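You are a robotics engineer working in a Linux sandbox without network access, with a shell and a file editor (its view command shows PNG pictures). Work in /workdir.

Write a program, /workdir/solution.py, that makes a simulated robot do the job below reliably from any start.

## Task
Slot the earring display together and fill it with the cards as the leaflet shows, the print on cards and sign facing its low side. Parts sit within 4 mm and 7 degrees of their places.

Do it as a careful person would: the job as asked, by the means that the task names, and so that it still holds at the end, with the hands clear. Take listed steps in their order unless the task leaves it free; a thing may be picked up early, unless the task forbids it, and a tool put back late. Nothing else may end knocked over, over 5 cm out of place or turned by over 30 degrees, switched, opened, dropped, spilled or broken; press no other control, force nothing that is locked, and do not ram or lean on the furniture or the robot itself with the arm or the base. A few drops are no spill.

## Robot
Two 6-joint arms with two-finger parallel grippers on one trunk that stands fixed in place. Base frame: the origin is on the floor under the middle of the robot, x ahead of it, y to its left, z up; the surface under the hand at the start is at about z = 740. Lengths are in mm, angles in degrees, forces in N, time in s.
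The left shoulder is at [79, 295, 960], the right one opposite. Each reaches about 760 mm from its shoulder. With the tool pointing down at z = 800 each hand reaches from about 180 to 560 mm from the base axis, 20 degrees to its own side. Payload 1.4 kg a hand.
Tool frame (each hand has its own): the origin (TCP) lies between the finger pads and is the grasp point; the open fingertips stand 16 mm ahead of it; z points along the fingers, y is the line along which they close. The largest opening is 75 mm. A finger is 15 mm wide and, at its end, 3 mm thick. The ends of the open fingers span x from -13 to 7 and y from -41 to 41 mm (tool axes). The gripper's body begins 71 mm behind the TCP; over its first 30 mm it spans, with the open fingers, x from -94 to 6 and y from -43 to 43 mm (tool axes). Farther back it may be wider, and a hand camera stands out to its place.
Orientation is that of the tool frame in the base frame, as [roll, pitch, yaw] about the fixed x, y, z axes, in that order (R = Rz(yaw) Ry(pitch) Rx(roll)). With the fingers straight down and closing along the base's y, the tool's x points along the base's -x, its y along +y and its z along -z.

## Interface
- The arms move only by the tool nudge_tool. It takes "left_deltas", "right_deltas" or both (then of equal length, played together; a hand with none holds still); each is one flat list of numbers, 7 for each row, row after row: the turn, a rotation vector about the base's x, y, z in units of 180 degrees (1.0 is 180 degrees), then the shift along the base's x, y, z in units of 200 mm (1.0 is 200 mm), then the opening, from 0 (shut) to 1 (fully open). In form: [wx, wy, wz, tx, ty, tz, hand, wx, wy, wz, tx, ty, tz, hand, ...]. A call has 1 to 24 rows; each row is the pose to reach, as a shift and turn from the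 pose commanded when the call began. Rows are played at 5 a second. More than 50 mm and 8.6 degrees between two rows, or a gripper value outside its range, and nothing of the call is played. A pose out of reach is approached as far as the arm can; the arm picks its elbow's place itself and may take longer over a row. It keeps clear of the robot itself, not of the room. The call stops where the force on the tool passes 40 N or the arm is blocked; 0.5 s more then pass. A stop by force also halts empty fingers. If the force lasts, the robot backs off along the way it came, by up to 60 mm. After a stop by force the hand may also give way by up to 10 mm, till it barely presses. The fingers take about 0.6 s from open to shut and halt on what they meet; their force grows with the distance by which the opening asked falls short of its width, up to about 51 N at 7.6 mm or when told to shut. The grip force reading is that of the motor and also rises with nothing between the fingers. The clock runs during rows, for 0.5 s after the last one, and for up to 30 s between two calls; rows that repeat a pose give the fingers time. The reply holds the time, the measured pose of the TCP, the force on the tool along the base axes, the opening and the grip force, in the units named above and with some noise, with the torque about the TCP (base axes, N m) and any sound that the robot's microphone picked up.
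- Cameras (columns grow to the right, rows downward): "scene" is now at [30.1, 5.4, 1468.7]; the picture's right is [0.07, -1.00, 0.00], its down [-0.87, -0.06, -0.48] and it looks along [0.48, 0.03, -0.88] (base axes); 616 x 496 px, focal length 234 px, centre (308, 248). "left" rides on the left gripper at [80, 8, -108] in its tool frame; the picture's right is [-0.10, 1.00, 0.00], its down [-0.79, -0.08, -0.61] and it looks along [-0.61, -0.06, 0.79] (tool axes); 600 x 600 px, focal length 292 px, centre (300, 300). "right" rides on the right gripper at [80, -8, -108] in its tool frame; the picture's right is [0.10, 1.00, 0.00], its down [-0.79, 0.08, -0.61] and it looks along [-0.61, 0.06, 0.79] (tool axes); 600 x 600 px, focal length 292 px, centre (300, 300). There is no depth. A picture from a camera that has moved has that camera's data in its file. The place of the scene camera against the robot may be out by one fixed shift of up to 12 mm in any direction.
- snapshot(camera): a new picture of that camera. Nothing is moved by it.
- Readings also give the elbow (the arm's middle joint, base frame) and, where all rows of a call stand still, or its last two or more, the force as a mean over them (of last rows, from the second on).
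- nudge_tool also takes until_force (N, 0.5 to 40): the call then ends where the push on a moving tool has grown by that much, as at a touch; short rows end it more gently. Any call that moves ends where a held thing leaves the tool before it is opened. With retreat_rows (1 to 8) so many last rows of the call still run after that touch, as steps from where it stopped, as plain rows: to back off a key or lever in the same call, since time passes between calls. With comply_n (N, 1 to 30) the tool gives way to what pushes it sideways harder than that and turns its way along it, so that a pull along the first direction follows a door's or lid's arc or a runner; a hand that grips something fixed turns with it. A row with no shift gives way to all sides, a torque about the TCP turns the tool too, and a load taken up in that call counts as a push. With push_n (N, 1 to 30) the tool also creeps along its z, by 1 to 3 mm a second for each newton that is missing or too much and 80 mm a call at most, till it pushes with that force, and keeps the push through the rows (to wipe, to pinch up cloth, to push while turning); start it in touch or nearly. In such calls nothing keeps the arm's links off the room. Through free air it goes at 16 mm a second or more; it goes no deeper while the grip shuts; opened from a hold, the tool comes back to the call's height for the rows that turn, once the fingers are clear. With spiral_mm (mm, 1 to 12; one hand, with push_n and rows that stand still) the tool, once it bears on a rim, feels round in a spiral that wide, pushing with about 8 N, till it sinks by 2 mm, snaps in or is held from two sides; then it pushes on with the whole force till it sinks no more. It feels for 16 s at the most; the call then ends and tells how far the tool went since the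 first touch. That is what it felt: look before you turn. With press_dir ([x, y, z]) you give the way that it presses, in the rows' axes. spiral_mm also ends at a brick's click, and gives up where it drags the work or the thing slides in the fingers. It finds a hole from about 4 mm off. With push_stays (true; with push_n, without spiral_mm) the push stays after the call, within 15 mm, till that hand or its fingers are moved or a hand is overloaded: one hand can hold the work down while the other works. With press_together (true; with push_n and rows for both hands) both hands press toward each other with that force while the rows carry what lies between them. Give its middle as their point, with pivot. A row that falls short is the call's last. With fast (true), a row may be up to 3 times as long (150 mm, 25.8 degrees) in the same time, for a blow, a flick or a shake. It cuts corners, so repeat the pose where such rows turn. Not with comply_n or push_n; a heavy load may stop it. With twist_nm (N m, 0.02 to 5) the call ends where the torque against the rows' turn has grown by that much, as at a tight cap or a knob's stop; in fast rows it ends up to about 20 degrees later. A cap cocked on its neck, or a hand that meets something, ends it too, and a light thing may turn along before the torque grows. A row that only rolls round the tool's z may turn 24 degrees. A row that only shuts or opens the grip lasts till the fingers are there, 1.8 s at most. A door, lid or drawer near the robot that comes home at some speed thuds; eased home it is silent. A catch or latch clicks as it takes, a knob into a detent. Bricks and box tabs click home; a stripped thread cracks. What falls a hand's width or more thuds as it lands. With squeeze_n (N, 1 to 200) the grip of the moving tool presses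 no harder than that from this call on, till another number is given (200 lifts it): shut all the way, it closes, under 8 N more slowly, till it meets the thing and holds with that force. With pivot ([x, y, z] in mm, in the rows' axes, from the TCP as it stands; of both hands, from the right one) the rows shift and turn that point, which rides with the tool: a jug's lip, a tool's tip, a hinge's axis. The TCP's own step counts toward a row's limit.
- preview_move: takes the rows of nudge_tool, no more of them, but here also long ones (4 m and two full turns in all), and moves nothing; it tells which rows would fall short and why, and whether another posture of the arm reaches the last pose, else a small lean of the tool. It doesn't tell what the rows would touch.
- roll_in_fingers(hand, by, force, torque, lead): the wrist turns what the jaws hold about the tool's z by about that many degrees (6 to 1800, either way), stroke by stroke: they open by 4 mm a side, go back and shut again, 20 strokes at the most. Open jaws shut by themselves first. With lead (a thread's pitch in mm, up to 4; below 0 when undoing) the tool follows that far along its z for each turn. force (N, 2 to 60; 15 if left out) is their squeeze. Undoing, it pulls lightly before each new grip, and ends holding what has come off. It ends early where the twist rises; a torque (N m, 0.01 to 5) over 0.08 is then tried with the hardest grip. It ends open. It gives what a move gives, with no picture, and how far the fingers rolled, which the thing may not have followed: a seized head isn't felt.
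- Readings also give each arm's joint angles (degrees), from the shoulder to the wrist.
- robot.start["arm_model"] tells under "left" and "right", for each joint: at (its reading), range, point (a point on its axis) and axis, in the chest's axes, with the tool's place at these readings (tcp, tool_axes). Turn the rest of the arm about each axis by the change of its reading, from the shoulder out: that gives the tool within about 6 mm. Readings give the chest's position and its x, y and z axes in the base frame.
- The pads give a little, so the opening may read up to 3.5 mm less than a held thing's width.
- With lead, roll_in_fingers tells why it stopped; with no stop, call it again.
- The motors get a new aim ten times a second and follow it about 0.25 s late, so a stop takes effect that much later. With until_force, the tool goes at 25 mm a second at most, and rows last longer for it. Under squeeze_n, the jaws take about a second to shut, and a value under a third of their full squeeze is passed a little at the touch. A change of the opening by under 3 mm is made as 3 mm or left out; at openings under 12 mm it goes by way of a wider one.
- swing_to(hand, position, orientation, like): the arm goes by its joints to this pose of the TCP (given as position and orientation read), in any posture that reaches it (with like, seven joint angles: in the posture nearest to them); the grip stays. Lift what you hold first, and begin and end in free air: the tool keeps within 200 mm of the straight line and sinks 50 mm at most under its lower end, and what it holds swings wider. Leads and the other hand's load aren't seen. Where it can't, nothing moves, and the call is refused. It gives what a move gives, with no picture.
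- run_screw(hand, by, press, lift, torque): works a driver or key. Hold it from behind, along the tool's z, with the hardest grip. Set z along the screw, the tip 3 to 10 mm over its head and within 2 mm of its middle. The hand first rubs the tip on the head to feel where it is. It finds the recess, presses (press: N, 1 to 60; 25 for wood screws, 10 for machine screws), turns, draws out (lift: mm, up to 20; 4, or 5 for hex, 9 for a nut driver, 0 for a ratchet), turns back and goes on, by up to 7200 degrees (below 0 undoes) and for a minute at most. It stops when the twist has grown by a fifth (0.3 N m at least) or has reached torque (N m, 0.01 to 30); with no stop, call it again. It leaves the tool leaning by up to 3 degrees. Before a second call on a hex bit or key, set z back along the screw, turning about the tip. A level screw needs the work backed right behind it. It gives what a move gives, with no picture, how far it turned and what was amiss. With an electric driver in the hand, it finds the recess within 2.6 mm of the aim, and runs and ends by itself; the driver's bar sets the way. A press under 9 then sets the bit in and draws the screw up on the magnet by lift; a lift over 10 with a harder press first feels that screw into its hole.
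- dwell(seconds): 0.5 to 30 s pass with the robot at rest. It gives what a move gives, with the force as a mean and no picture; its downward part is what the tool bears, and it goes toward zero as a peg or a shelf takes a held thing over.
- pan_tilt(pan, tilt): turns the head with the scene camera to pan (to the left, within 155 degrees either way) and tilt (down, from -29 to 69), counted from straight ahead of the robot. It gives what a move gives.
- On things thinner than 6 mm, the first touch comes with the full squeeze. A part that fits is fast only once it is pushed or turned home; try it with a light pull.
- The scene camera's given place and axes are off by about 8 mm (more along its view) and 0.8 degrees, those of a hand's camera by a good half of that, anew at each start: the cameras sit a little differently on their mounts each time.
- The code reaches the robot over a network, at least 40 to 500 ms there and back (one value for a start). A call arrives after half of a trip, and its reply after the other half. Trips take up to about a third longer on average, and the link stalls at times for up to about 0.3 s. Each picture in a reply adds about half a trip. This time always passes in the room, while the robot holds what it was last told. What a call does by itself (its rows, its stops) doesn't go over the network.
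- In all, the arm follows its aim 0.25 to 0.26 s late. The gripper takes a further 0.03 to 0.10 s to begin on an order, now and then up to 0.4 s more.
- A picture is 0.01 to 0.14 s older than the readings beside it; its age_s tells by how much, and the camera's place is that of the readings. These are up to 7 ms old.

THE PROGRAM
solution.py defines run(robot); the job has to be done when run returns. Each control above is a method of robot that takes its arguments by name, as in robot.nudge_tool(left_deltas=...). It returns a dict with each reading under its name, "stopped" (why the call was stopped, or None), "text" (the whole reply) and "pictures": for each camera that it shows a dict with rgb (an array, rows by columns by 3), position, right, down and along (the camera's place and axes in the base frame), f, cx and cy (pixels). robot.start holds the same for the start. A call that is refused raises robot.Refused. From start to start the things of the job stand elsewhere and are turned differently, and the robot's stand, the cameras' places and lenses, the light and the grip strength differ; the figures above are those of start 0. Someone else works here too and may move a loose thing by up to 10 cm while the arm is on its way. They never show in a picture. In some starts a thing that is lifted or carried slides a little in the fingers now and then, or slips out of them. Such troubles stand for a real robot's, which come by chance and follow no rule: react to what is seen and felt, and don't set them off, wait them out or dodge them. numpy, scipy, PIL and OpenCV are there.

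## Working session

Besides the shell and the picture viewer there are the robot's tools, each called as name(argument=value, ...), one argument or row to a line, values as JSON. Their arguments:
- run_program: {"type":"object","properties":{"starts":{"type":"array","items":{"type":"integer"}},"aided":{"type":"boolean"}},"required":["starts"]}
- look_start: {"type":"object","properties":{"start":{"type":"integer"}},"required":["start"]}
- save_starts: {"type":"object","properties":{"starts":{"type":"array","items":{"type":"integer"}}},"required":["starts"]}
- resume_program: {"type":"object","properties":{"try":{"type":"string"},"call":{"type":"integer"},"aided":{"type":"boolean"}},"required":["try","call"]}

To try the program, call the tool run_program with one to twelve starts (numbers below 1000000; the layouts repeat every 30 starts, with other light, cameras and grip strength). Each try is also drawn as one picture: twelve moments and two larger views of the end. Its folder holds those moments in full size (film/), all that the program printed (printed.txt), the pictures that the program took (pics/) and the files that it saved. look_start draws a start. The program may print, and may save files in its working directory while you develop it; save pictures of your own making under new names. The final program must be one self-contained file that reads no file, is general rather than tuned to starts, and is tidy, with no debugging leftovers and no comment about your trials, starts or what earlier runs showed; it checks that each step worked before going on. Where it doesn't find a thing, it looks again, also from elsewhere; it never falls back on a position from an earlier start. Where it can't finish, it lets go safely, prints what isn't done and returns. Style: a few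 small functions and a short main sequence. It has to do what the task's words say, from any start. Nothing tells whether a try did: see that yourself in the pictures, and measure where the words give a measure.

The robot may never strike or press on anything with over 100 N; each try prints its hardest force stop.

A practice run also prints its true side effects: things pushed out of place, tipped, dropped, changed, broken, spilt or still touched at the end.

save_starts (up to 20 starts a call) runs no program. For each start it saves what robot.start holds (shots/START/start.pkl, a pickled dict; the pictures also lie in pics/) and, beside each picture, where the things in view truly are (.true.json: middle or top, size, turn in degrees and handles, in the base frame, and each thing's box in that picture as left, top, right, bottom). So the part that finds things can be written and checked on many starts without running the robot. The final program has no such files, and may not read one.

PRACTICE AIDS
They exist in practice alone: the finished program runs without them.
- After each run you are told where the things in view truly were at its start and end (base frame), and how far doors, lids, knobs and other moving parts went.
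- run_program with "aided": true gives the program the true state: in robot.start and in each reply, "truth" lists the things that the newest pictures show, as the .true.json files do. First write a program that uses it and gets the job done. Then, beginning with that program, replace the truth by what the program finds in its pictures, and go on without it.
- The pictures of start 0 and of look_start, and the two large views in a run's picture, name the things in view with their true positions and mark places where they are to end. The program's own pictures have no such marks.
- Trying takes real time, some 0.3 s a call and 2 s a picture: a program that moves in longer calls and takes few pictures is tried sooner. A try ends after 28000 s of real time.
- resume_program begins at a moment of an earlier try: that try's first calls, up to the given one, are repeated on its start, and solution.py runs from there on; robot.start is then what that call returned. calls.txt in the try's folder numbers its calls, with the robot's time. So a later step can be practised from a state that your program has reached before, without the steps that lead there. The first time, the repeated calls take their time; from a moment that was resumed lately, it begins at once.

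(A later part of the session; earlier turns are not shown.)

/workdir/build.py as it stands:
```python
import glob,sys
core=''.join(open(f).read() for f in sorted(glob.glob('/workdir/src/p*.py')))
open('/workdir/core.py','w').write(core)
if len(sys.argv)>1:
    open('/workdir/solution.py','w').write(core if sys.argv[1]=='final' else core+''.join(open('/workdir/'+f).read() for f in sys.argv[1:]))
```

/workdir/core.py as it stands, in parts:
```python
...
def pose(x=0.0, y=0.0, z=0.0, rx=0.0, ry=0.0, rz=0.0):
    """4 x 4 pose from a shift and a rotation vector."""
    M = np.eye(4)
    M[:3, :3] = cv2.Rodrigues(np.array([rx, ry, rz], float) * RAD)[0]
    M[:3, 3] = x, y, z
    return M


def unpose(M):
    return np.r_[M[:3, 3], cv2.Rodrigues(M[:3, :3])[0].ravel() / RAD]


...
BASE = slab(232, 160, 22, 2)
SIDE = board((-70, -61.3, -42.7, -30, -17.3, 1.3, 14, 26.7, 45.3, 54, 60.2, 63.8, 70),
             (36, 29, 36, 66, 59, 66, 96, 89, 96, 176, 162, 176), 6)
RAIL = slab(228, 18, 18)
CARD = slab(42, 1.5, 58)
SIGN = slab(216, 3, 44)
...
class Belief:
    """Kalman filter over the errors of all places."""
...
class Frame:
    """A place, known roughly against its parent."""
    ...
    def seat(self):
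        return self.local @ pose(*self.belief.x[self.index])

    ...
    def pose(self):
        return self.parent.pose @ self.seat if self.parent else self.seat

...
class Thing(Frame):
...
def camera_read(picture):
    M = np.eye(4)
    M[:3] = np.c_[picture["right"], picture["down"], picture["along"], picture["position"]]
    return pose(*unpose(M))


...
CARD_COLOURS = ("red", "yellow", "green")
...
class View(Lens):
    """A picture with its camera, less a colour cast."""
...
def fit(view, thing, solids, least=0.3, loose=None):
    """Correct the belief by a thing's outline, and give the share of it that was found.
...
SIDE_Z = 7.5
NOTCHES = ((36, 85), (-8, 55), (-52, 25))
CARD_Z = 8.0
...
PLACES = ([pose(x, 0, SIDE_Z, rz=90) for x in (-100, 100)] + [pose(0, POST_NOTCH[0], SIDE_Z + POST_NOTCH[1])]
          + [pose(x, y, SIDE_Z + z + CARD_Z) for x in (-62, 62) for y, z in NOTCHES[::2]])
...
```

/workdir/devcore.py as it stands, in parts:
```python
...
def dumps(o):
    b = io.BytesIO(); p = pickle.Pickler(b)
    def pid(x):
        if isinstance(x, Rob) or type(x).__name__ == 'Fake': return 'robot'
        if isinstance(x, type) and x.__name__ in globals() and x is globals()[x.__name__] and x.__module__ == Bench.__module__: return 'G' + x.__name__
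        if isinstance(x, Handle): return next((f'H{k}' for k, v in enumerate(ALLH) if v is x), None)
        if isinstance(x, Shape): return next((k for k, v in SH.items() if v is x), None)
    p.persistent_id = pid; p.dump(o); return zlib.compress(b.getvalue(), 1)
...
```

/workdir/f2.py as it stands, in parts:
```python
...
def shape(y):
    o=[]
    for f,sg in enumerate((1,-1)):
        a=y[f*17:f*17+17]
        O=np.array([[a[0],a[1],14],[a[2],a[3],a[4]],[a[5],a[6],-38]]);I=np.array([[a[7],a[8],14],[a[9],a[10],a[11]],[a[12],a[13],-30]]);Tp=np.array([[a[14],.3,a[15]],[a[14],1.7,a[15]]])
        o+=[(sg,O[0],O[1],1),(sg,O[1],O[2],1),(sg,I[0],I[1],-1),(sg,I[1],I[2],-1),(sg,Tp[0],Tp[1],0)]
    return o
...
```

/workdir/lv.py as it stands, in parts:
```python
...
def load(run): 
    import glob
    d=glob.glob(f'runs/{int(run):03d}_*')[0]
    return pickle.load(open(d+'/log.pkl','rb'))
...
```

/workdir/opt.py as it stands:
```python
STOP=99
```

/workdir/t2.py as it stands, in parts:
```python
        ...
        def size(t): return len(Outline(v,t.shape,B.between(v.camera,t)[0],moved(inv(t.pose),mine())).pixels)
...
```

```bash
cd /workdir && python3 -c "
import json,glob
f=glob.glob('shots/3/**/*scene*.true.json',recursive=True)[0]
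T=json.load(open(f)); T=T if isinstance(T,list) else T
print(f); print(json.dumps(T)[:900])"; cat tr.py; cat mk.sh; ls *.py src | tr '\n' ' '
```

```text
shots/3/pics/000_scene.true.json
{"time_s": 0.0, "things": [{"name": "display base", "centre": [488.0, 23.0, 751.0], "size": [232.0, 160.0, 22.0], "yaw": 149.0, "tilt": 0, "foot_top_z": [740.0, 762.0], "box": [271, 196, 359, 269]}, {"name": "stepped side", "centre": [354.0, -226.0, 834.0], "size": [6.0, 140.0, 176.0], "yaw": -99.0, "tilt": 0, "foot_top_z": [746.0, 922.0], "box": [400, 228, 423, 296]}, {"name": "stepped side", "centre": [346.0, -277.0, 834.0], "size": [6.0, 140.0, 176.0], "yaw": -99.0, "tilt": 0, "foot_top_z": [746.0, 922.0], "box": [420, 237, 441, 300]}, {"name": "slotted rail", "centre": [249.0, 292.0, 749.0], "size": [228.0, 18.0, 18.0], "yaw": -84.0, "tilt": 0, "foot_top_z": [740.0, 758.0], "box": [163, 288, 252, 298]}, {"name": "slotted rail", "centre": [250.0, 38.0, 749.0], "size": [228.0, 18.0, 18.0], "yaw": -79.0, "tilt": 0, "foot_top_z": [740.0, 758.0], "box": [259, 293, 347, 309]}, {"name": "sl
import json,glob,sys
def truth(s):
    T={}
    for f in sorted(glob.glob(f'shots/{s}/pics/*.true.json')):
        for t in json.load(open(f))['things']:
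            T[(t['name'],tuple(t['centre']))]=t
    return list(T.values())
if __name__=='__main__':
  for s in list(range(32))+[60]:
    T=truth(s)
    print(s,' | '.join(f"{t['name'].split()[-1] if 'sign' not in t['name'] else t['name']} {int(t['centre'][0])},{int(t['centre'][1])} y{int(t['yaw'])}" for t in T if 'earring' not in t['name']), sum('earring' in t['name'] for t in T))
  print({(t['name'],tuple(t['size']),t['centre'][2],t['tilt']) for s in range(30) for t in truth(s)})
#!/bin/bash
# mk.sh "STOP=1" ...
cd /workdir; printf '%s\n' "$@" > opt.py; python3 build.py dev.py opt.py; cat core.py dev.py > devcore.py; python3 -c "import solution"
a1.py a2.py a3.py a4.py a5.py anch.py build.py cast.py cast2.py chk.py core.py crop.py dbg.py dev.py devcore.py dm.py dn.py dw.py e1.py e2.py e3.py e4.py e5.py e6.py e7.py e8.py ed.py exp1.py f1.py f2.py fake.py falls.py feas.py feas2.py ff.py fin.py final_043.py final_049.py fk.py hm.py kin.py lib0.py lk.py lv.py m1.py m2.py meas.py mk_t.py mont.py o4.py o5.py opt.py q.py rk.py s1.py sl.py sm.py solution.py sr.py st.py sub.py t1.py t13.py t148.py t2.py t3.py t4.py t5.py t508.py tr.py un.py vis0.py which.py x.py zz.py  src: p1_geometry.py p2_belief.py p3_vision.py p4_arm.py p5_bench.py p6_survey.py p7_handling.py p8_rescue.py p9_job.py # Notes (dev only)
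```

```bash
cd /workdir && cat fin.py; ./mk.sh STOP=99 >/dev/null; python3 fin.py 042 2>&1 | cut -c1-250 | head -40; python3 build.py final; cmp solution.py final_049.py
```

```text
# fin.py RUN : believed final errors against the base (centre mm, angle deg)
from devcore import *
import devcore,glob
devcore.LOGF=open('/dev/null','w')
for f in sorted(glob.glob(f'runs/{int(sys.argv[1]):03d}_*/ck10.z')):
    d,k,n=loads(open(f,'rb').read());W={}
    for p,s in d.seats.items():
        M=inv(d.base.pose)@p.pose
        if p.shape is SIDE: I=s.place
        elif p.shape is SIGN: I=PLACES[2]
        else:
            r=p if p.shape is RAIL else s.parent;y,z=NOTCHES[d.rails.index(r)];I=pose(0,y,SIDE_Z+z)
            if p.shape is CARD: I=I@s.place
        c=pose(z=p.shape.size[2]/2);o=unpose(inv(I@c)@M@c);k=p.name.split()[-1]
        W[k]=np.maximum(W.get(k,0),[norm(o[:3]),norm(o[3:])])
    print(f[5:16],' '.join(f'{k}{fmt(v)}' for k,v in W.items()),'rolls',fmt([d.seats[r].offset(r)[3] for r in d.rails]),'cards',fmt([d.seats[c].offset(c)[3] for c in d.seats if c.shape is CARD]))
042_start12 side[2.5 1.7] rail[1.2 0.4] card[2.7 4.8] sign[2.1 0.2] rolls [0.3 0.4 0.2] cards [4.0 4.4 3.7 3.8 -0.1 4.4 1.7 3.9 4.5]
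042_start12 side[2.6 1.5] rail[0.9 0.5] card[2.9 5.0] sign[0.9 0.7] rolls [0.0 0.4 0.3] cards [4.3 4.2 4.3 4.1 4.2 4.5 4.2 4.3 4.7]
042_start12 side[1.2 0.8] rail[0.7 0.5] card[2.6 6.0] sign[1.6 0.6] rolls [0.4 0.2 0.4] cards [-0.3 4.5 0.6 4.5 -4.9 5.7 -4.4 3.5 -0.4]
042_start12 side[2.6 1.7] rail[1.2 1.0] card[2.4 5.0] sign[1.4 1.2] rolls [-0.9 0.1 -0.4] cards [-3.3 -3.6 5.2 3.8 -5.1 4.0 4.9 0.9 -0.5]
042_start12 side[1.6 1.0] rail[0.6 0.2] card[2.3 4.7] sign[1.0 0.6] rolls [0.1 -0.0 -0.0] cards [-0.4 0.0 -0.1 4.4 -0.4 0.1 -4.4 0.0 4.8]
042_start12 side[2.8 2.0] rail[1.5 0.3] card[3.0 4.8] sign[3.5 0.5] rolls [0.3 0.0 -0.0] cards [1.8 4.5 -4.3 -0.3 1.1 4.4 0.0 4.3 4.4]
042_start12 side[1.7 1.0] rail[1.0 0.5] card[2.4 4.6] sign[0.9 0.4] rolls [0.3 0.5 -0.2] cards [4.1 1.3 -0.4 3.9 3.8 3.8 1.9 -3.9 4.8]
042_start12 side[1.3 0.6] rail[0.8 0.4] card[3.1 4.5] sign[1.4 0.8] rolls [0.4 0.1 0.0] cards [-4.4 -0.3 4.0 4.4 -4.5 0.5 4.4 4.3 4.5]
042_start12 side[1.0 0.7] rail[0.7 0.4] card[2.7 5.0] sign[1.2 0.2] rolls [0.3 -0.3 0.2] cards [4.3 -0.2 4.3 4.1 4.2 -4.7 1.2 4.2 4.7]
042_start12 side[0.9 0.6] rail[1.0 0.9] card[2.8 5.5] sign[0.8 0.3] rolls [0.3 0.1 -0.9] cards [-0.4 4.2 0.1 -4.2 0.1 -4.3 -4.6 3.8 4.8]
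042_start13 side[1.7 1.1] rail[1.1 0.4] card[2.6 4.8] sign[0.8 0.1] rolls [0.1 0.3 0.1] cards [-4.8 4.1 -0.0 4.2 4.4 4.5 4.5 -4.7 1.2]
042_start13 side[2.6 1.8] rail[1.4 0.3] card[2.9 4.8] sign[2.1 0.3] rolls [0.1 0.3 0.2] cards [4.5 -0.2 -4.5 4.5 -0.3 4.5 4.6 -0.1 4.6]
```

```bash
cd /workdir && cat src/p2_belief.py | sed -n 1,125p; sed -n 1,182p src/p3_vision.py; ls runs/049_start153/pics | tail -12; cat runs/049_start153/pics/$(ls runs/049_start153/pics | grep json | tail -1)
```

```text
# ---------------------------------------------------------------- what is believed of places

class Belief:
    """Kalman filter over the errors of all places."""

    def __init__(self):
        self.x, self.P = np.zeros(0), np.zeros((0, 0))

    def add(self, sigma):
        index = np.arange(len(sigma)) + len(self.x)
        self.x, self.P = np.pad(self.x, (0, len(sigma))), np.pad(self.P, (0, len(sigma)))
        self.fade(index, 0, sigma)
        return index

    def fade(self, index, keep, sigma):
        """Keep a share of what is known of these errors, and add new doubt."""
        keep = keep * np.ones(len(index))
        self.x[index] *= keep
        self.P[index] *= keep[:, None]
        self.P[:, index] *= keep
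        self.P[index, index] += np.square(sigma)

    def between(self, a, b):
        """The pose of b as seen from a, and how it changes with the errors (in the axes of b)."""
        (A, Ja), (B, Jb) = a.place(), b.place()
        return inv(A) @ B, adjoint(inv(B)) @ (Jb - Ja)

    def spread(self, a, b):
        H = self.between(a, b)[1]
        return H @ self.P @ H.T

    def observe(self, a, b, seen, information, pull=0.0):
        """Take in that b was seen at this pose from a."""
        before = self.x.copy()
        for _ in range(3):
            now, H = self.between(a, b)
            gain = self.P @ H.T @ inv(information @ H @ self.P @ H.T + np.eye(6))
            self.x = before + gain @ (pull + information @ (unpose(inv(now) @ seen) + H @ (self.x - before)))
        self.P = self.P - gain @ information @ H @ self.P
        self.P = (self.P + self.P.T) / 2


class Frame:
    """A place, known roughly against its parent."""

    def __init__(self, belief, parent, local, sigma):
        self.belief, self.parent, self.local = belief, parent, local
        self.index = belief.add(sigma)

    def put(self, parent, local, sigma):
        self.parent, self.local = parent, local
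        self.belief.fade(self.index, 0, sigma)

    def doubt(self, sigma):
        self.belief.fade(self.index, 1, sigma)

    def turn(self, M):
        """Count the same place from other axes."""
        belief, A = self.belief, adjoint(inv(M))
        self.local = self.local @ M
        belief.x[self.index], belief.P[self.index] = A @ belief.x[self.index], A @ belief.P[self.index]
        belief.P[:, self.index] = belief.P[:, self.index] @ A.T

    @property
    def seat(self):
        return self.local @ pose(*self.belief.x[self.index])

    @property
    def pose(self):
        return self.parent.pose @ self.seat if self.parent else self.seat

    def place(self):
        M, J = self.parent.place() if self.parent else (np.eye(4), np.zeros((6, len(self.belief.x))))
        M = M @ self.seat
        J[:, self.index] = adjoint(M)
        return M, J


class Thing(Frame):
    def __init__(self, name, shape, colour, parent, local, sigma):
        super().__init__(parent.belief, parent, local, sigma)
        self.name, self.shape, self.colour = name, shape, colour

    @property
    def solids(self):
        return moved(self.pose, self.shape.solids)

    @property
    def bearer(self):
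        """The lowest of the things that it stands on, or itself."""
        return self.parent.bearer if isinstance(self.parent, Thing) else self


# ---------------------------------------------------------------- the arms' build

LINKS = np.array([(0, 0, 0), (20, 0, 0), (0, 0, 264), (-60, 0, 245), (0, 0, 74), (0, 0, 0)], float)
AXES = np.array([(0, 0, 1), (0, 1, 0), (0, 1, 0), (0, 1, 0), (-1, 0, 0), (0, 0, 1)], float)
TOOL = pose(44, 0, 166.3)
LOWEST, HIGHEST = np.array([(-120, -80, 28, -87, -87, -117), (120, 115, 168, 87, 87, 117)], float)
MASSES = ((1, 1.2, (0, 0, 130)), (2, 1.0, (-50, 0, 140)), (3, 0.4, (0, 0, 60)), (5, 0.8, (8, 0, 70)))
PALM = np.array([block((-94, 6), (-30, 30), (-65, -55)), block((-94, 6), (-46, 46), (-92, -65)),
                 block((-78, -10), (-34, 34), (-205, -92)), block((-10, 102), (-22, 22), (-140, -98))])
FOREARM = np.array([block((-100, 20), (-40, 40), (-30, 285))])
WRIST = np.array([block((-40, 40), (-42, 42), (-30, 110))])


def chain(shoulder, q):
    """The poses of the six joints and of the tool."""
    poses = [shoulder]
    for link, axis, angle in zip(LINKS, AXES, q):
        poses.append(poses[-1] @ pose(*link, *(axis * angle)))
    return poses[1:] + [poses[-1] @ TOOL]


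def angles(shoulder, tool):
    """The joint angles for a tool pose; out of reach, the elbow's goes on below its limit."""
    wrist = inv(shoulder) @ tool @ inv(TOOL)
    turn = np.arctan2(wrist[1, 3], wrist[0, 3]) / RAD
    wrist = pose(rz=-turn) @ wrist
    pitch, lean = np.arctan2(wrist[0, 2], wrist[2, 2]) % (2 * np.pi), np.arcsin(np.clip(wrist[1, 2], -1, 1))
    out, up = wrist[0, 3] - LINKS[1, 0] - LINKS[4, 2] * np.sin(pitch), wrist[2, 3] - LINKS[4, 2] * np.cos(pitch)
    upper, lower, reach = LINKS[2, 2], norm(LINKS[3]), np.hypot(out, up)
    bend = np.arccos(np.clip((reach ** 2 - upper ** 2 - lower ** 2) / (2 * upper * lower), -1, 1))


# ---------------------------------------------------------------- finding edges in pictures

# log(red / green), log(blue / green), and how far from these a colour may be
COLOURS = {"wood": (0.25, -0.42, 0.25), "walnut": (0.25, -0.22, 0.25), "white": (0.08, -0.13, 0.18),
           "red": (1.0, -0.15, 0.55), "yellow": (0.22, -1.1, 0.5), "green": (-0.42, -0.65, 0.4),
           "blue": (-0.05, 0.15, 0.3), "black": (0.06, -0.1, 0.3), "table": (-0.12, -0.10, 0.16)}
PLAIN_TABLE = (-0.08, 0, -0.12)
CARD_COLOURS = ("red", "yellow", "green")


def likeness(rgb, colour):
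    """From 0 to 1: how well pixels go with a colour, whatever the shade."""
    red, blue, room = COLOURS[colour]
    logs = np.log(np.maximum(rgb, 0) + 6)
    off = ((logs[..., 0] - logs[..., 1] - red) ** 2 + (logs[..., 2] - logs[..., 1] - blue) ** 2) / room ** 2
    like = 1 / (1 + off ** 2)
    if colour in ("black", "white"):
        bright = np.clip((rgb[..., 1] - 55) / 30, 0, 1)
        like *= bright if colour == "white" else 1 - bright
    return like


def uncast(rgb, cast):
    """Pixels rid of a colour cast, which is given as logarithms."""
    return (rgb + 6) * np.exp(-np.clip(cast, -0.25, 0.25), dtype=np.float32) - 6


class Lens:
    def __init__(self, f=292.0, cx=300.0, cy=300.0):
        self.f, self.centre = f, np.array([cx, cy]) - 0.5

    def project(self, points):
        return points[..., :2] / np.maximum(points[..., 2:], 1) * self.f + self.centre


class View(Lens):
    """A picture with its camera, less a colour cast."""

    def __init__(self, picture, camera, cast=0.0):
        super().__init__(picture["f"], picture["cx"], picture["cy"])
        self.camera, self.rgb = camera, uncast(cv2.GaussianBlur(picture["rgb"].astype(np.float32), (0, 0), 0.5), cast)

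    def at(self, pixels):
        pixels = pixels.astype(np.float32)
        return cv2.remap(self.rgb, pixels[..., 0], pixels[..., 1], cv2.INTER_LINEAR, borderMode=cv2.BORDER_REPLICATE)


class Outline:
    """The edge points of a shape that a view shows, and how a small move of the shape shifts them."""

    def __init__(self, view, shape, seen, solids):
        R, eye = seen[:3, :3], inv(seen)[:3, 3]
        points = moved(seen, shape.points)
        pixels = view.project(points)
        facing = ((eye - shape.points)[:, None] * shape.normals).sum(2) > 0
        rays = points / np.maximum(points[:, 2:], 1)
        line = np.cross(rays, shape.along @ R.T)
        line /= np.maximum(norm(line[:, :2], axis=1, keepdims=True), 1e-6)
        rate = line @ R * view.f / np.maximum(points[:, 2:], 1)
        faces = -(rate[:, None] * shape.normals[:, ::-1]).sum(2) * shape.widths
        outward = -np.sign(np.where(facing[:, 0], faces[:, 0], faces[:, 1]))[:, None]
        crease = facing.all(1)
        keep = (facing.any(1) & (points[:, 2] > 30) & (pixels > 4).all(1) & (pixels < 2 * view.centre - 4).all(1)
                & ~(crease & (abs(faces).min(1) < 2.5)) & (norm(np.cross(unit(points), shape.along @ R.T), axis=1) > 0.15))
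        if len(solids) and keep.any():
            keep[keep] = ~hidden(eye, shape.points[keep], solids)
        self.pixels, self.across, self.crease = pixels[keep], (line[:, :2] * outward)[keep], crease[keep]
        self.points, rate = shape.points[keep], (rate * outward)[keep]
        self.rates = np.c_[rate, np.cross(self.points, rate) * RAD]
        self.edge = shape.edge[keep]
        self.mates = np.bincount(self.edge, minlength=1)[self.edge]
        self.share = self.mates ** -0.5 / max((self.mates ** -0.5).sum(), 1e-9)

    def information(self, found=1.0):
        weight = found / (0.16 + 0.05 * self.mates)
        return weight, self.rates.T @ (self.rates * weight[:, None])

    def search(self, view, colour, reach):
        """For each point, the offsets and merits of the likeliest edges across it."""
        steps = np.arange(-reach - 3, reach + 3.1, 0.5)
        pixels = self.pixels[:, None] + steps[:, None] * self.across[:, None]
        along = (self.across[:, ::-1] * (-1, 1))[:, None]
        rgb = (view.at(pixels - along) + view.at(pixels) + view.at(pixels + along)) / 3
        slope = norm(rgb[:, 6:-4] - rgb[:, 4:-6], axis=2)
        like = likeness(rgb, colour)
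        inner, outer = np.maximum(like[:, 2:-10], like[:, :-12]), like[:, 10:-2]
        left, peak, right = slope[:, :-2], slope[:, 1:-1], slope[:, 2:]
        inner, outer = inner[:, :peak.shape[1]], outer[:, :peak.shape[1]]
        contrast = (peak / (rgb[:, 6:-6].mean(2) + 30)) ** 2
        merit = contrast / (contrast + 0.07 ** 2) * ((peak > left) & (peak >= right))
        merit *= 0.1 + 0.9 * inner * np.where(self.crease[:, None], outer, 1 - 0.3 * outer)
        offsets = steps[6:-6] + 0.25 * (left - right) / np.minimum(left - 2 * peak + right, -1e-6)
        best = np.argsort(-merit, axis=1)[:, :2 + int(reach // 8)]
        return np.take_along_axis(offsets, best, 1), np.take_along_axis(merit, best, 1)


def align(outline, offsets, merits, root, prior, reach):
    """The moves (as root @ z, z near prior) that lay most of an outline on found edges, the best first."""
    A = outline.rates @ root
    blur = max(reach / 8, 0.6)

    def agreement(z, width):
        return merits / (1 + ((offsets - (z @ A.T)[..., None]) / width) ** 2) ** 2

    def worth(z, width):
        return 60 * agreement(z, width).max(2) @ outline.share - 0.5 * ((z - prior) ** 2).sum(1)

    z = np.zeros((1, 6))
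    if reach > 3:
        tried = prior + 1.3 * np.random.default_rng(0).normal(size=(int(40 * reach), 6))
        z = np.r_[z, tried[np.argsort(-worth(tried, 2 * blur))[:int(6 + reach ** 2 / 40)]]]
    for width in np.geomspace(1.3 * blur + 0.4, 1, 10):
        found = agreement(z, width)
        target = (found ** 2 * offsets).sum(2) / ((found ** 2).sum(2) + 1e-12)
        weight = outline.information()[0] * found.max(2) / width ** 2
        z = np.linalg.solve(A.T @ (weight[..., None] * A) + np.eye(6), ((weight * target) @ A + prior)[..., None])[..., 0]
    found, chosen = agreement(z, 1.5).max(2), []
    for k in np.argsort(-worth(z, 1)):
        if len(chosen) < 1 + reach // 12 and all(abs(A @ (z[k] - z[other])).max() > 3 for other in chosen):
            chosen.append(k)
    return [(z[k], found[k], target[k]) for k in chosen]


Match = namedtuple("Match", "quality surprise seen information pull")


def match(view, thing, solids, loose=0.0):
    """The best place for a thing's outline near where it is believed to be, or None if it is not in view."""
    root = np.linalg.cholesky(thing.belief.spread(view.camera, thing) + np.diag(np.square(loose) + np.full(6, 1e-6)))

    def refine(seen, total, limit):
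        outline = Outline(view, thing.shape, seen, solids)
        if len(outline.pixels) >= 6:
            reach = np.clip(np.ceil(3 * norm(outline.rates @ root, axis=1).max() + 1), 3, limit)
            for z, found, target in align(outline, *outline.search(view, thing.colour, reach), root, -total, reach):
                if limit > 3:
                    yield from refine(seen @ pose(*(root @ z)), total + z, 20 if reach > 40 else 6 if reach > 6 else 3)
                else:
                    weight, information = outline.information(found)
                    yield Match(found @ outline.share, (total + z) @ (total + z), seen, information, outline.rates.T @ (weight * target))
    matches = refine(thing.belief.between(view.camera, thing)[0], np.zeros(6), 100)
    return max(matches, key=lambda m: 120 * m.quality - m.surprise, default=None)


def fit(view, thing, solids, least=0.3, loose=None):
    """Correct the belief by a thing's outline, and give the share of it that was found.

    Where that is poor, or where a hand holds the thing, it may have shifted by about loose.
    """
    solids = moved(inv(thing.pose), solids)
    best = match(view, thing, solids)
    if best is None:
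        return None
    if loose is not None and (best.quality < 0.6 or best.surprise > 25 or isinstance(thing.parent, Linkage)):
        wider = match(view, thing, solids, loose)
        if wider and wider.quality > 0.45 and 120 * (wider.quality - best.quality) - wider.surprise + best.surprise > 16:
            thing.doubt(loose)
            best = wider
    if best.quality < least or best.surprise > 50:
        return 0.0
    thing.belief.observe(view.camera, thing, best.seen, best.information, best.pull)
    return best.quality


def contrast(view, lines, solids):
    """How much more the first of three lines differs from the other two than these do; None if they are out of sight."""
    pixels = view.project(moved(inv(view.camera.pose), lines))
    covered = hidden(view.camera.pose[:3, 3], lines.reshape(-1, 3), solids).reshape(3, -1)
    along, across = unit(pixels[0, -1] - pixels[0, 0]), pixels[1] - pixels[2]
    seen = ((abs(pixels - view.centre) < view.centre).all(2) & ~covered).all(0) & (abs(across @ (along[1], -along[0])) > 6)
    if seen.mean() < 0.25:
        return None
    logs = np.log(view.at(pixels)[:, seen].mean(1) + 6)
    return norm(logs[1:] - logs[0], axis=1).min() - norm(logs[1] - logs[2])


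# ---------------------------------------------------------------- finding things on the table

TABLE_Z = 740.0
CELL = 3.0
980_left.json
980_left.png
986_right.json
986_right.png
988_left.json
988_left.png
992_right.json
992_right.png
994_left.json
994_left.png
999_right.json
999_right.png
{"position": [235.1, -278.6, 939.1], "right": [-0.4232, 0.7657, 0.4844], "down": [0.1785, -0.4537, 0.8731], "along": [0.8883, 0.456, 0.0554], "f": 292.1, "cx": 300.0, "cy": 300.0, "age_s": 0.026}
```

```bash
cd /workdir && cat > measure.py <<'E'
"""measure.py RUN TABLE [n]: fit all parts in a try's last hand pictures, starting from the nominal places; errors against the base."""
import sys,glob,json,os
from core import *
from PIL import Image
run,table=sys.argv[1:3]; last=int(sys.argv[3]) if len(sys.argv)>3 else 10
for l in open(table):
    v=np.array(l.replace('|',' ').split(),float); s=int(v[0]); P=v[3:9].reshape(2,3)
    u=P[0,:2]-P[1,:2]; u*=np.sign(u[1]); yaw=np.degrees(np.arctan2(-u[1],-u[0]))
    B=Belief(); root=Frame(B,None,pose(z=740),np.zeros(6))
    base=Thing('base',BASE,'walnut',root,pose(*v[1:3],0,rz=yaw),(.01,.01,.01,.001,.001,.001))
    T=[Thing('side',SIDE,'wood',base,p,(1,1,1,2,1,.5)) for p in PLACES[:2]]
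    for (y,z),c in zip(NOTCHES,CARD_COLOURS):
        T.append(Thing('rail',RAIL,'wood',base,pose(0,y,SIDE_Z+z),(2,1,1,1.5,.5,.5)))
        T+=[Thing('card',CARD,c,base,pose(x,y,SIDE_Z+z+CARD_Z),(2,1.5,1,4,1,1)) for x in (-62,0,62)]
    T.append(Thing('sign',SIGN,'blue',base,PLACES[2],(3,1.5,1,2,.7,.7)))
    files=sorted((f for f in glob.glob(f'runs/{run}_start{s}/pics/*.png') if 'scene' not in f),key=lambda f:int(os.path.basename(f).split('_')[0]))[-last:]
    seen={t:0 for t in T}
    for f in files:
        p=json.load(open(f[:-3]+'json')); p['rgb']=np.array(Image.open(f).convert('RGB'))
        cam=Frame(B,None,camera_read(p),(9,9,9,2.5,2.5,2.5)); view=View(p,cam)
        solids=np.concatenate([t.solids for t in [base]+T])
        x,Pm=B.x.copy(),B.P.copy(); q={}
        for t in [base]+sorted(T,key=lambda t:-t.shape.size.max()): q[t]=fit(view,t,solids) or 0
        if np.mean(list(q.values()))<0.4: B.x,B.P=x,Pm; continue
        for t in T: seen[t]+=q[t]>.4
    W={}
    for t in T:
        c=pose(z=t.shape.size[2]/2); o=unpose(inv(t.local@c)@t.seat@c); W.setdefault(t.name,[]).append(o)
    def worst(os_): o=max(os_,key=lambda o:norm(o[:3])); return f"{norm(o[:3]):.1f}mm({o[0]:+.1f},{o[1]:+.1f},{o[2]:+.1f}) {max(norm(o[3:]) for o in os_):.1f}deg"
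    print(s,f'seen>={min(seen.values())}',*[f'| {k} {worst(o)}' for k,o in W.items()],flush=True)
E
grep -n "Thing(" src/p6_survey.py | cut -c1-200; OMP_NUM_THREADS=1 python3 measure.py 049 t049.txt
```

```text
16:            return Thing(name, shape, colour, self.table, pose(rz=yaw), np.zeros(6))
22:        self.sides = [Thing("side", SIDE, "white", self.stand, pose(0, y, 6), slotted) for y in (0, -52)]
23:        self.sign = Thing("sign", SIGN, "blue", self.stand, pose(0, 52, 6, rz=180), slotted)
24:        self.cards = [Thing("card", CARD, None, self.holder, pose(x, y, 6), (0.4, 0.3, 0.3, 2.5, 0.3, 0.6))
71:            arm, dummy = self.arms[y < 0], Thing("table", RAIL, None, self.table, pose(x, y, rz=90), [0] * 6)
150 seen>=0 | side 0.0mm(+0.0,+0.0,+0.0) 0.0deg | rail 0.8mm(+0.6,-0.0,-0.6) 0.2deg | card 2.6mm(+0.1,-2.1,-1.5) 4.6deg | sign 0.4mm(-0.1,+0.2,+0.3) 0.5deg
151 seen>=0 | side 0.0mm(+0.0,+0.0,+0.0) 0.0deg | rail 2.1mm(+2.1,-0.1,-0.3) 0.6deg | card 2.4mm(+0.1,-2.4,-0.3) 4.8deg | sign 0.8mm(-0.3,+0.6,+0.5) 0.2deg
152 seen>=0 | side 0.0mm(+0.0,+0.0,+0.0) 0.0deg | rail 2.0mm(+2.0,+0.2,-0.2) 0.7deg | card 4.6mm(+0.2,-4.3,-1.5) 5.9deg | sign 1.8mm(+1.4,+1.1,+0.0) 0.6deg
153 seen>=0 | side 0.0mm(+0.0,+0.0,+0.0) 0.0deg | rail 2.7mm(+2.7,-0.2,+0.3) 0.6deg | card 3.0mm(+2.9,-0.5,+0.5) 4.9deg | sign 2.5mm(+1.3,+2.0,+0.7) 1.3deg
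154 seen>=0 | side 0.0mm(+0.0,+0.0,+0.0) 0.0deg | rail 1.2mm(+1.2,-0.1,-0.0) 0.7deg | card 2.8mm(-0.7,-2.6,-0.8) 6.4deg | sign 0.8mm(+0.4,+0.3,+0.6) 1.2deg
155 seen>=0 | side 0.0mm(+0.0,+0.0,+0.0) 0.0deg | rail 0.6mm(-0.4,-0.1,-0.4) 0.3deg | card 2.4mm(+0.0,-2.2,-0.8) 5.2deg | sign 1.1mm(+0.9,-0.0,+0.6) 0.5deg
156 seen>=0 | side 0.0mm(+0.0,+0.0,+0.0) 0.0deg | rail 0.7mm(-0.6,-0.1,-0.4) 0.5deg | card 2.8mm(-1.1,-2.4,-1.0) 4.9deg | sign 1.5mm(-1.4,+0.1,+0.5) 0.1deg
157 seen>=0 | side 0.0mm(+0.0,+0.0,+0.0) 0.0deg | rail 1.0mm(-0.8,-0.4,-0.3) 0.5deg | card 2.5mm(-0.7,-2.4,-0.2) 4.9deg | sign 0.8mm(-0.3,-0.0,+0.8) 0.6deg
158 seen>=0 | side 0.3mm(-0.1,-0.2,-0.2) 0.2deg | rail 1.6mm(+1.6,-0.1,-0.0) 0.9deg | card 2.5mm(+1.4,-2.0,-0.5) 4.6deg | sign 1.4mm(+1.2,+0.0,+0.6) 0.1deg
159 seen>=0 | side 0.0mm(+0.0,+0.0,+0.0) 0.0deg | rail 1.6mm(-1.6,+0.2,-0.1) 0.6deg | card 2.9mm(-2.0,-1.9,-0.8) 4.6deg | sign 1.1mm(-0.8,+0.2,+0.7) 0.2deg
160 seen>=0 | side 0.0mm(+0.0,+0.0,+0.0) 0.0deg | rail 0.8mm(-0.8,-0.1,-0.3) 0.3deg | card 2.5mm(-0.6,-2.4,-0.0) 4.8deg | sign 3.1mm(-2.9,-0.5,+0.9) 0.3deg
161 seen>=0 | side 0.0mm(+0.0,+0.0,+0.0) 0.0deg | rail 0.5mm(-0.3,+0.2,-0.4) 0.3deg | card 2.4mm(-0.1,-1.7,-1.7) 4.7deg | sign 2.1mm(-2.0,+0.1,+0.7) 0.2deg
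```

```bash
cd /workdir && sed -i "s/Thing('side',SIDE,'wood'/Thing('side',SIDE,'white'/" measure.py && cat >> measure.py <<'E'
    if len(sys.argv)>4:
        for t in T:
            c=pose(z=t.shape.size[2]/2); print('   ',t.name,t.colour,np.round(t.local[:3,3]),np.round(unpose(inv(t.local@c)@t.seat@c),1),seen[t])
E
grep "^15[23]" t049.txt > t.txt; OMP_NUM_THREADS=1 python3 measure.py 049 t.txt 10 v; ls runs/049_start152/pics | grep png | sort -n | tail -14 | tr '\n' ' '
```

```text
152 seen>=1 | side 1.9mm(+0.3,-1.9,+0.0) 2.0deg | rail 1.5mm(+1.4,+0.6,-0.3) 0.7deg | card 5.4mm(-4.7,-2.3,-1.4) 6.0deg | sign 1.9mm(+1.0,+1.6,+0.4) 0.4deg
    side white [-100.    0.    8.] [-0.3 -1.5  0.1  1.1  0.2  0.1] 4
    side white [100.   0.   8.] [ 0.3 -1.9  0.   2.   0.2  0. ] 2
    rail wood [ 0. 36. 92.] [ 1.4  0.6 -0.3 -0.3 -0.1 -0.1] 4
    card red [-62.  36. 100.] [-0.1 -4.7 -1.1  5.9 -0.9  0.1] 2
    card red [  0.  36. 100.] [-0.3 -3.2  1.9  2.5  0.1  1.5] 3
    card red [ 62.  36. 100.] [ 1.1 -1.5 -0.4  3.7  0.1  0.4] 4
    rail wood [ 0. -8. 62.] [ 1.   0.3  0.1 -0.2 -0.   0.2] 4
    card yellow [-62.  -8.  70.] [ 0.7 -1.8 -0.2  3.9 -0.   0.7] 4
    card yellow [ 0. -8. 70.] [ 1.2 -1.2 -0.9  1.4 -0.   0.3] 2
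    card yellow [62. -8. 70.] [ 1.3  2.8 -1.  -4.9 -0.7  0.8] 4
    rail wood [  0. -52.  32.] [ 0.2  0.1  0.6 -0.6  0.1  0.2] 4
    card green [-62. -52.  40.] [-0.3 -1.8 -0.4  3.8 -0.   0.1] 4
    card green [  0. -52.  40.] [-4.7 -2.3 -1.4  1.5 -0.5  0.5] 2
    card green [ 62. -52.  40.] [ 0.9  2.8 -0.6 -4.9 -0.   0.6] 3
    sign blue [  0.  62. 170.] [1.  1.6 0.4 0.3 0.  0.3] 1
153 seen>=2 | side 1.5mm(+0.1,-1.5,-0.4) 1.1deg | rail 2.6mm(+2.6,-0.3,+0.3) 0.6deg | card 3.0mm(+2.9,-0.6,+0.5) 4.9deg | sign 2.4mm(+1.1,+2.0,+0.7) 1.3deg
    side white [-100.    0.    8.] [-0.  -1.2  0.4 -1.   0.4  0.1] 4
    side white [100.   0.   8.] [ 0.1 -1.5 -0.4 -0.8  0.4  0.1] 4
    rail wood [ 0. 36. 92.] [ 0.7  0.1 -0.2  0.   0.3  0.1] 5
    card red [-62.  36. 100.] [ 0.4 -1.7 -0.3  4.2  0.4  0.5] 2
    card red [  0.  36. 100.] [ 0.4 -1.6 -0.6  4.2  0.2  0.1] 5
    card red [ 62.  36. 100.] [ 0.4 -1.6 -0.9  4.   0.2  0.1] 5
    rail wood [ 0. -8. 62.] [ 1.9  0.   0.1 -0.   0.3  0.3] 5
    card yellow [-62.  -8.  70.] [ 1.9 -0.3  0.2 -0.6  0.5  0.2] 4
    card yellow [ 0. -8. 70.] [ 1.5  2.1 -0.3 -4.9  0.4  0.1] 3
    card yellow [62. -8. 70.] [ 1.6 -1.3 -0.2  4.   0.3  0.7] 2
    rail wood [  0. -52.  32.] [ 2.6 -0.3  0.3 -0.5  0.3  0.2] 5
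    card green [-62. -52.  40.] [ 2.9 -0.6  0.5 -0.5  0.3  0.1] 5
    card green [  0. -52.  40.] [ 1.8 -2.1  0.3  3.8  0.1 -0.3] 5
    card green [ 62. -52.  40.] [ 1.9  0.  -0.  -0.5 -0.3 -0.1] 5
    sign blue [  0.  62. 170.] [ 1.1  2.   0.7 -1.2  0.3 -0.1] 2
1236_left.png 1238_right.png 1241_right.png 1243_left.png 1247_right.png 1249_left.png 1253_left.png 1255_right.png 1262_right.png 1264_left.png 1283_left.png 1285_right.png 1288_left.png 1290_right.png 
```

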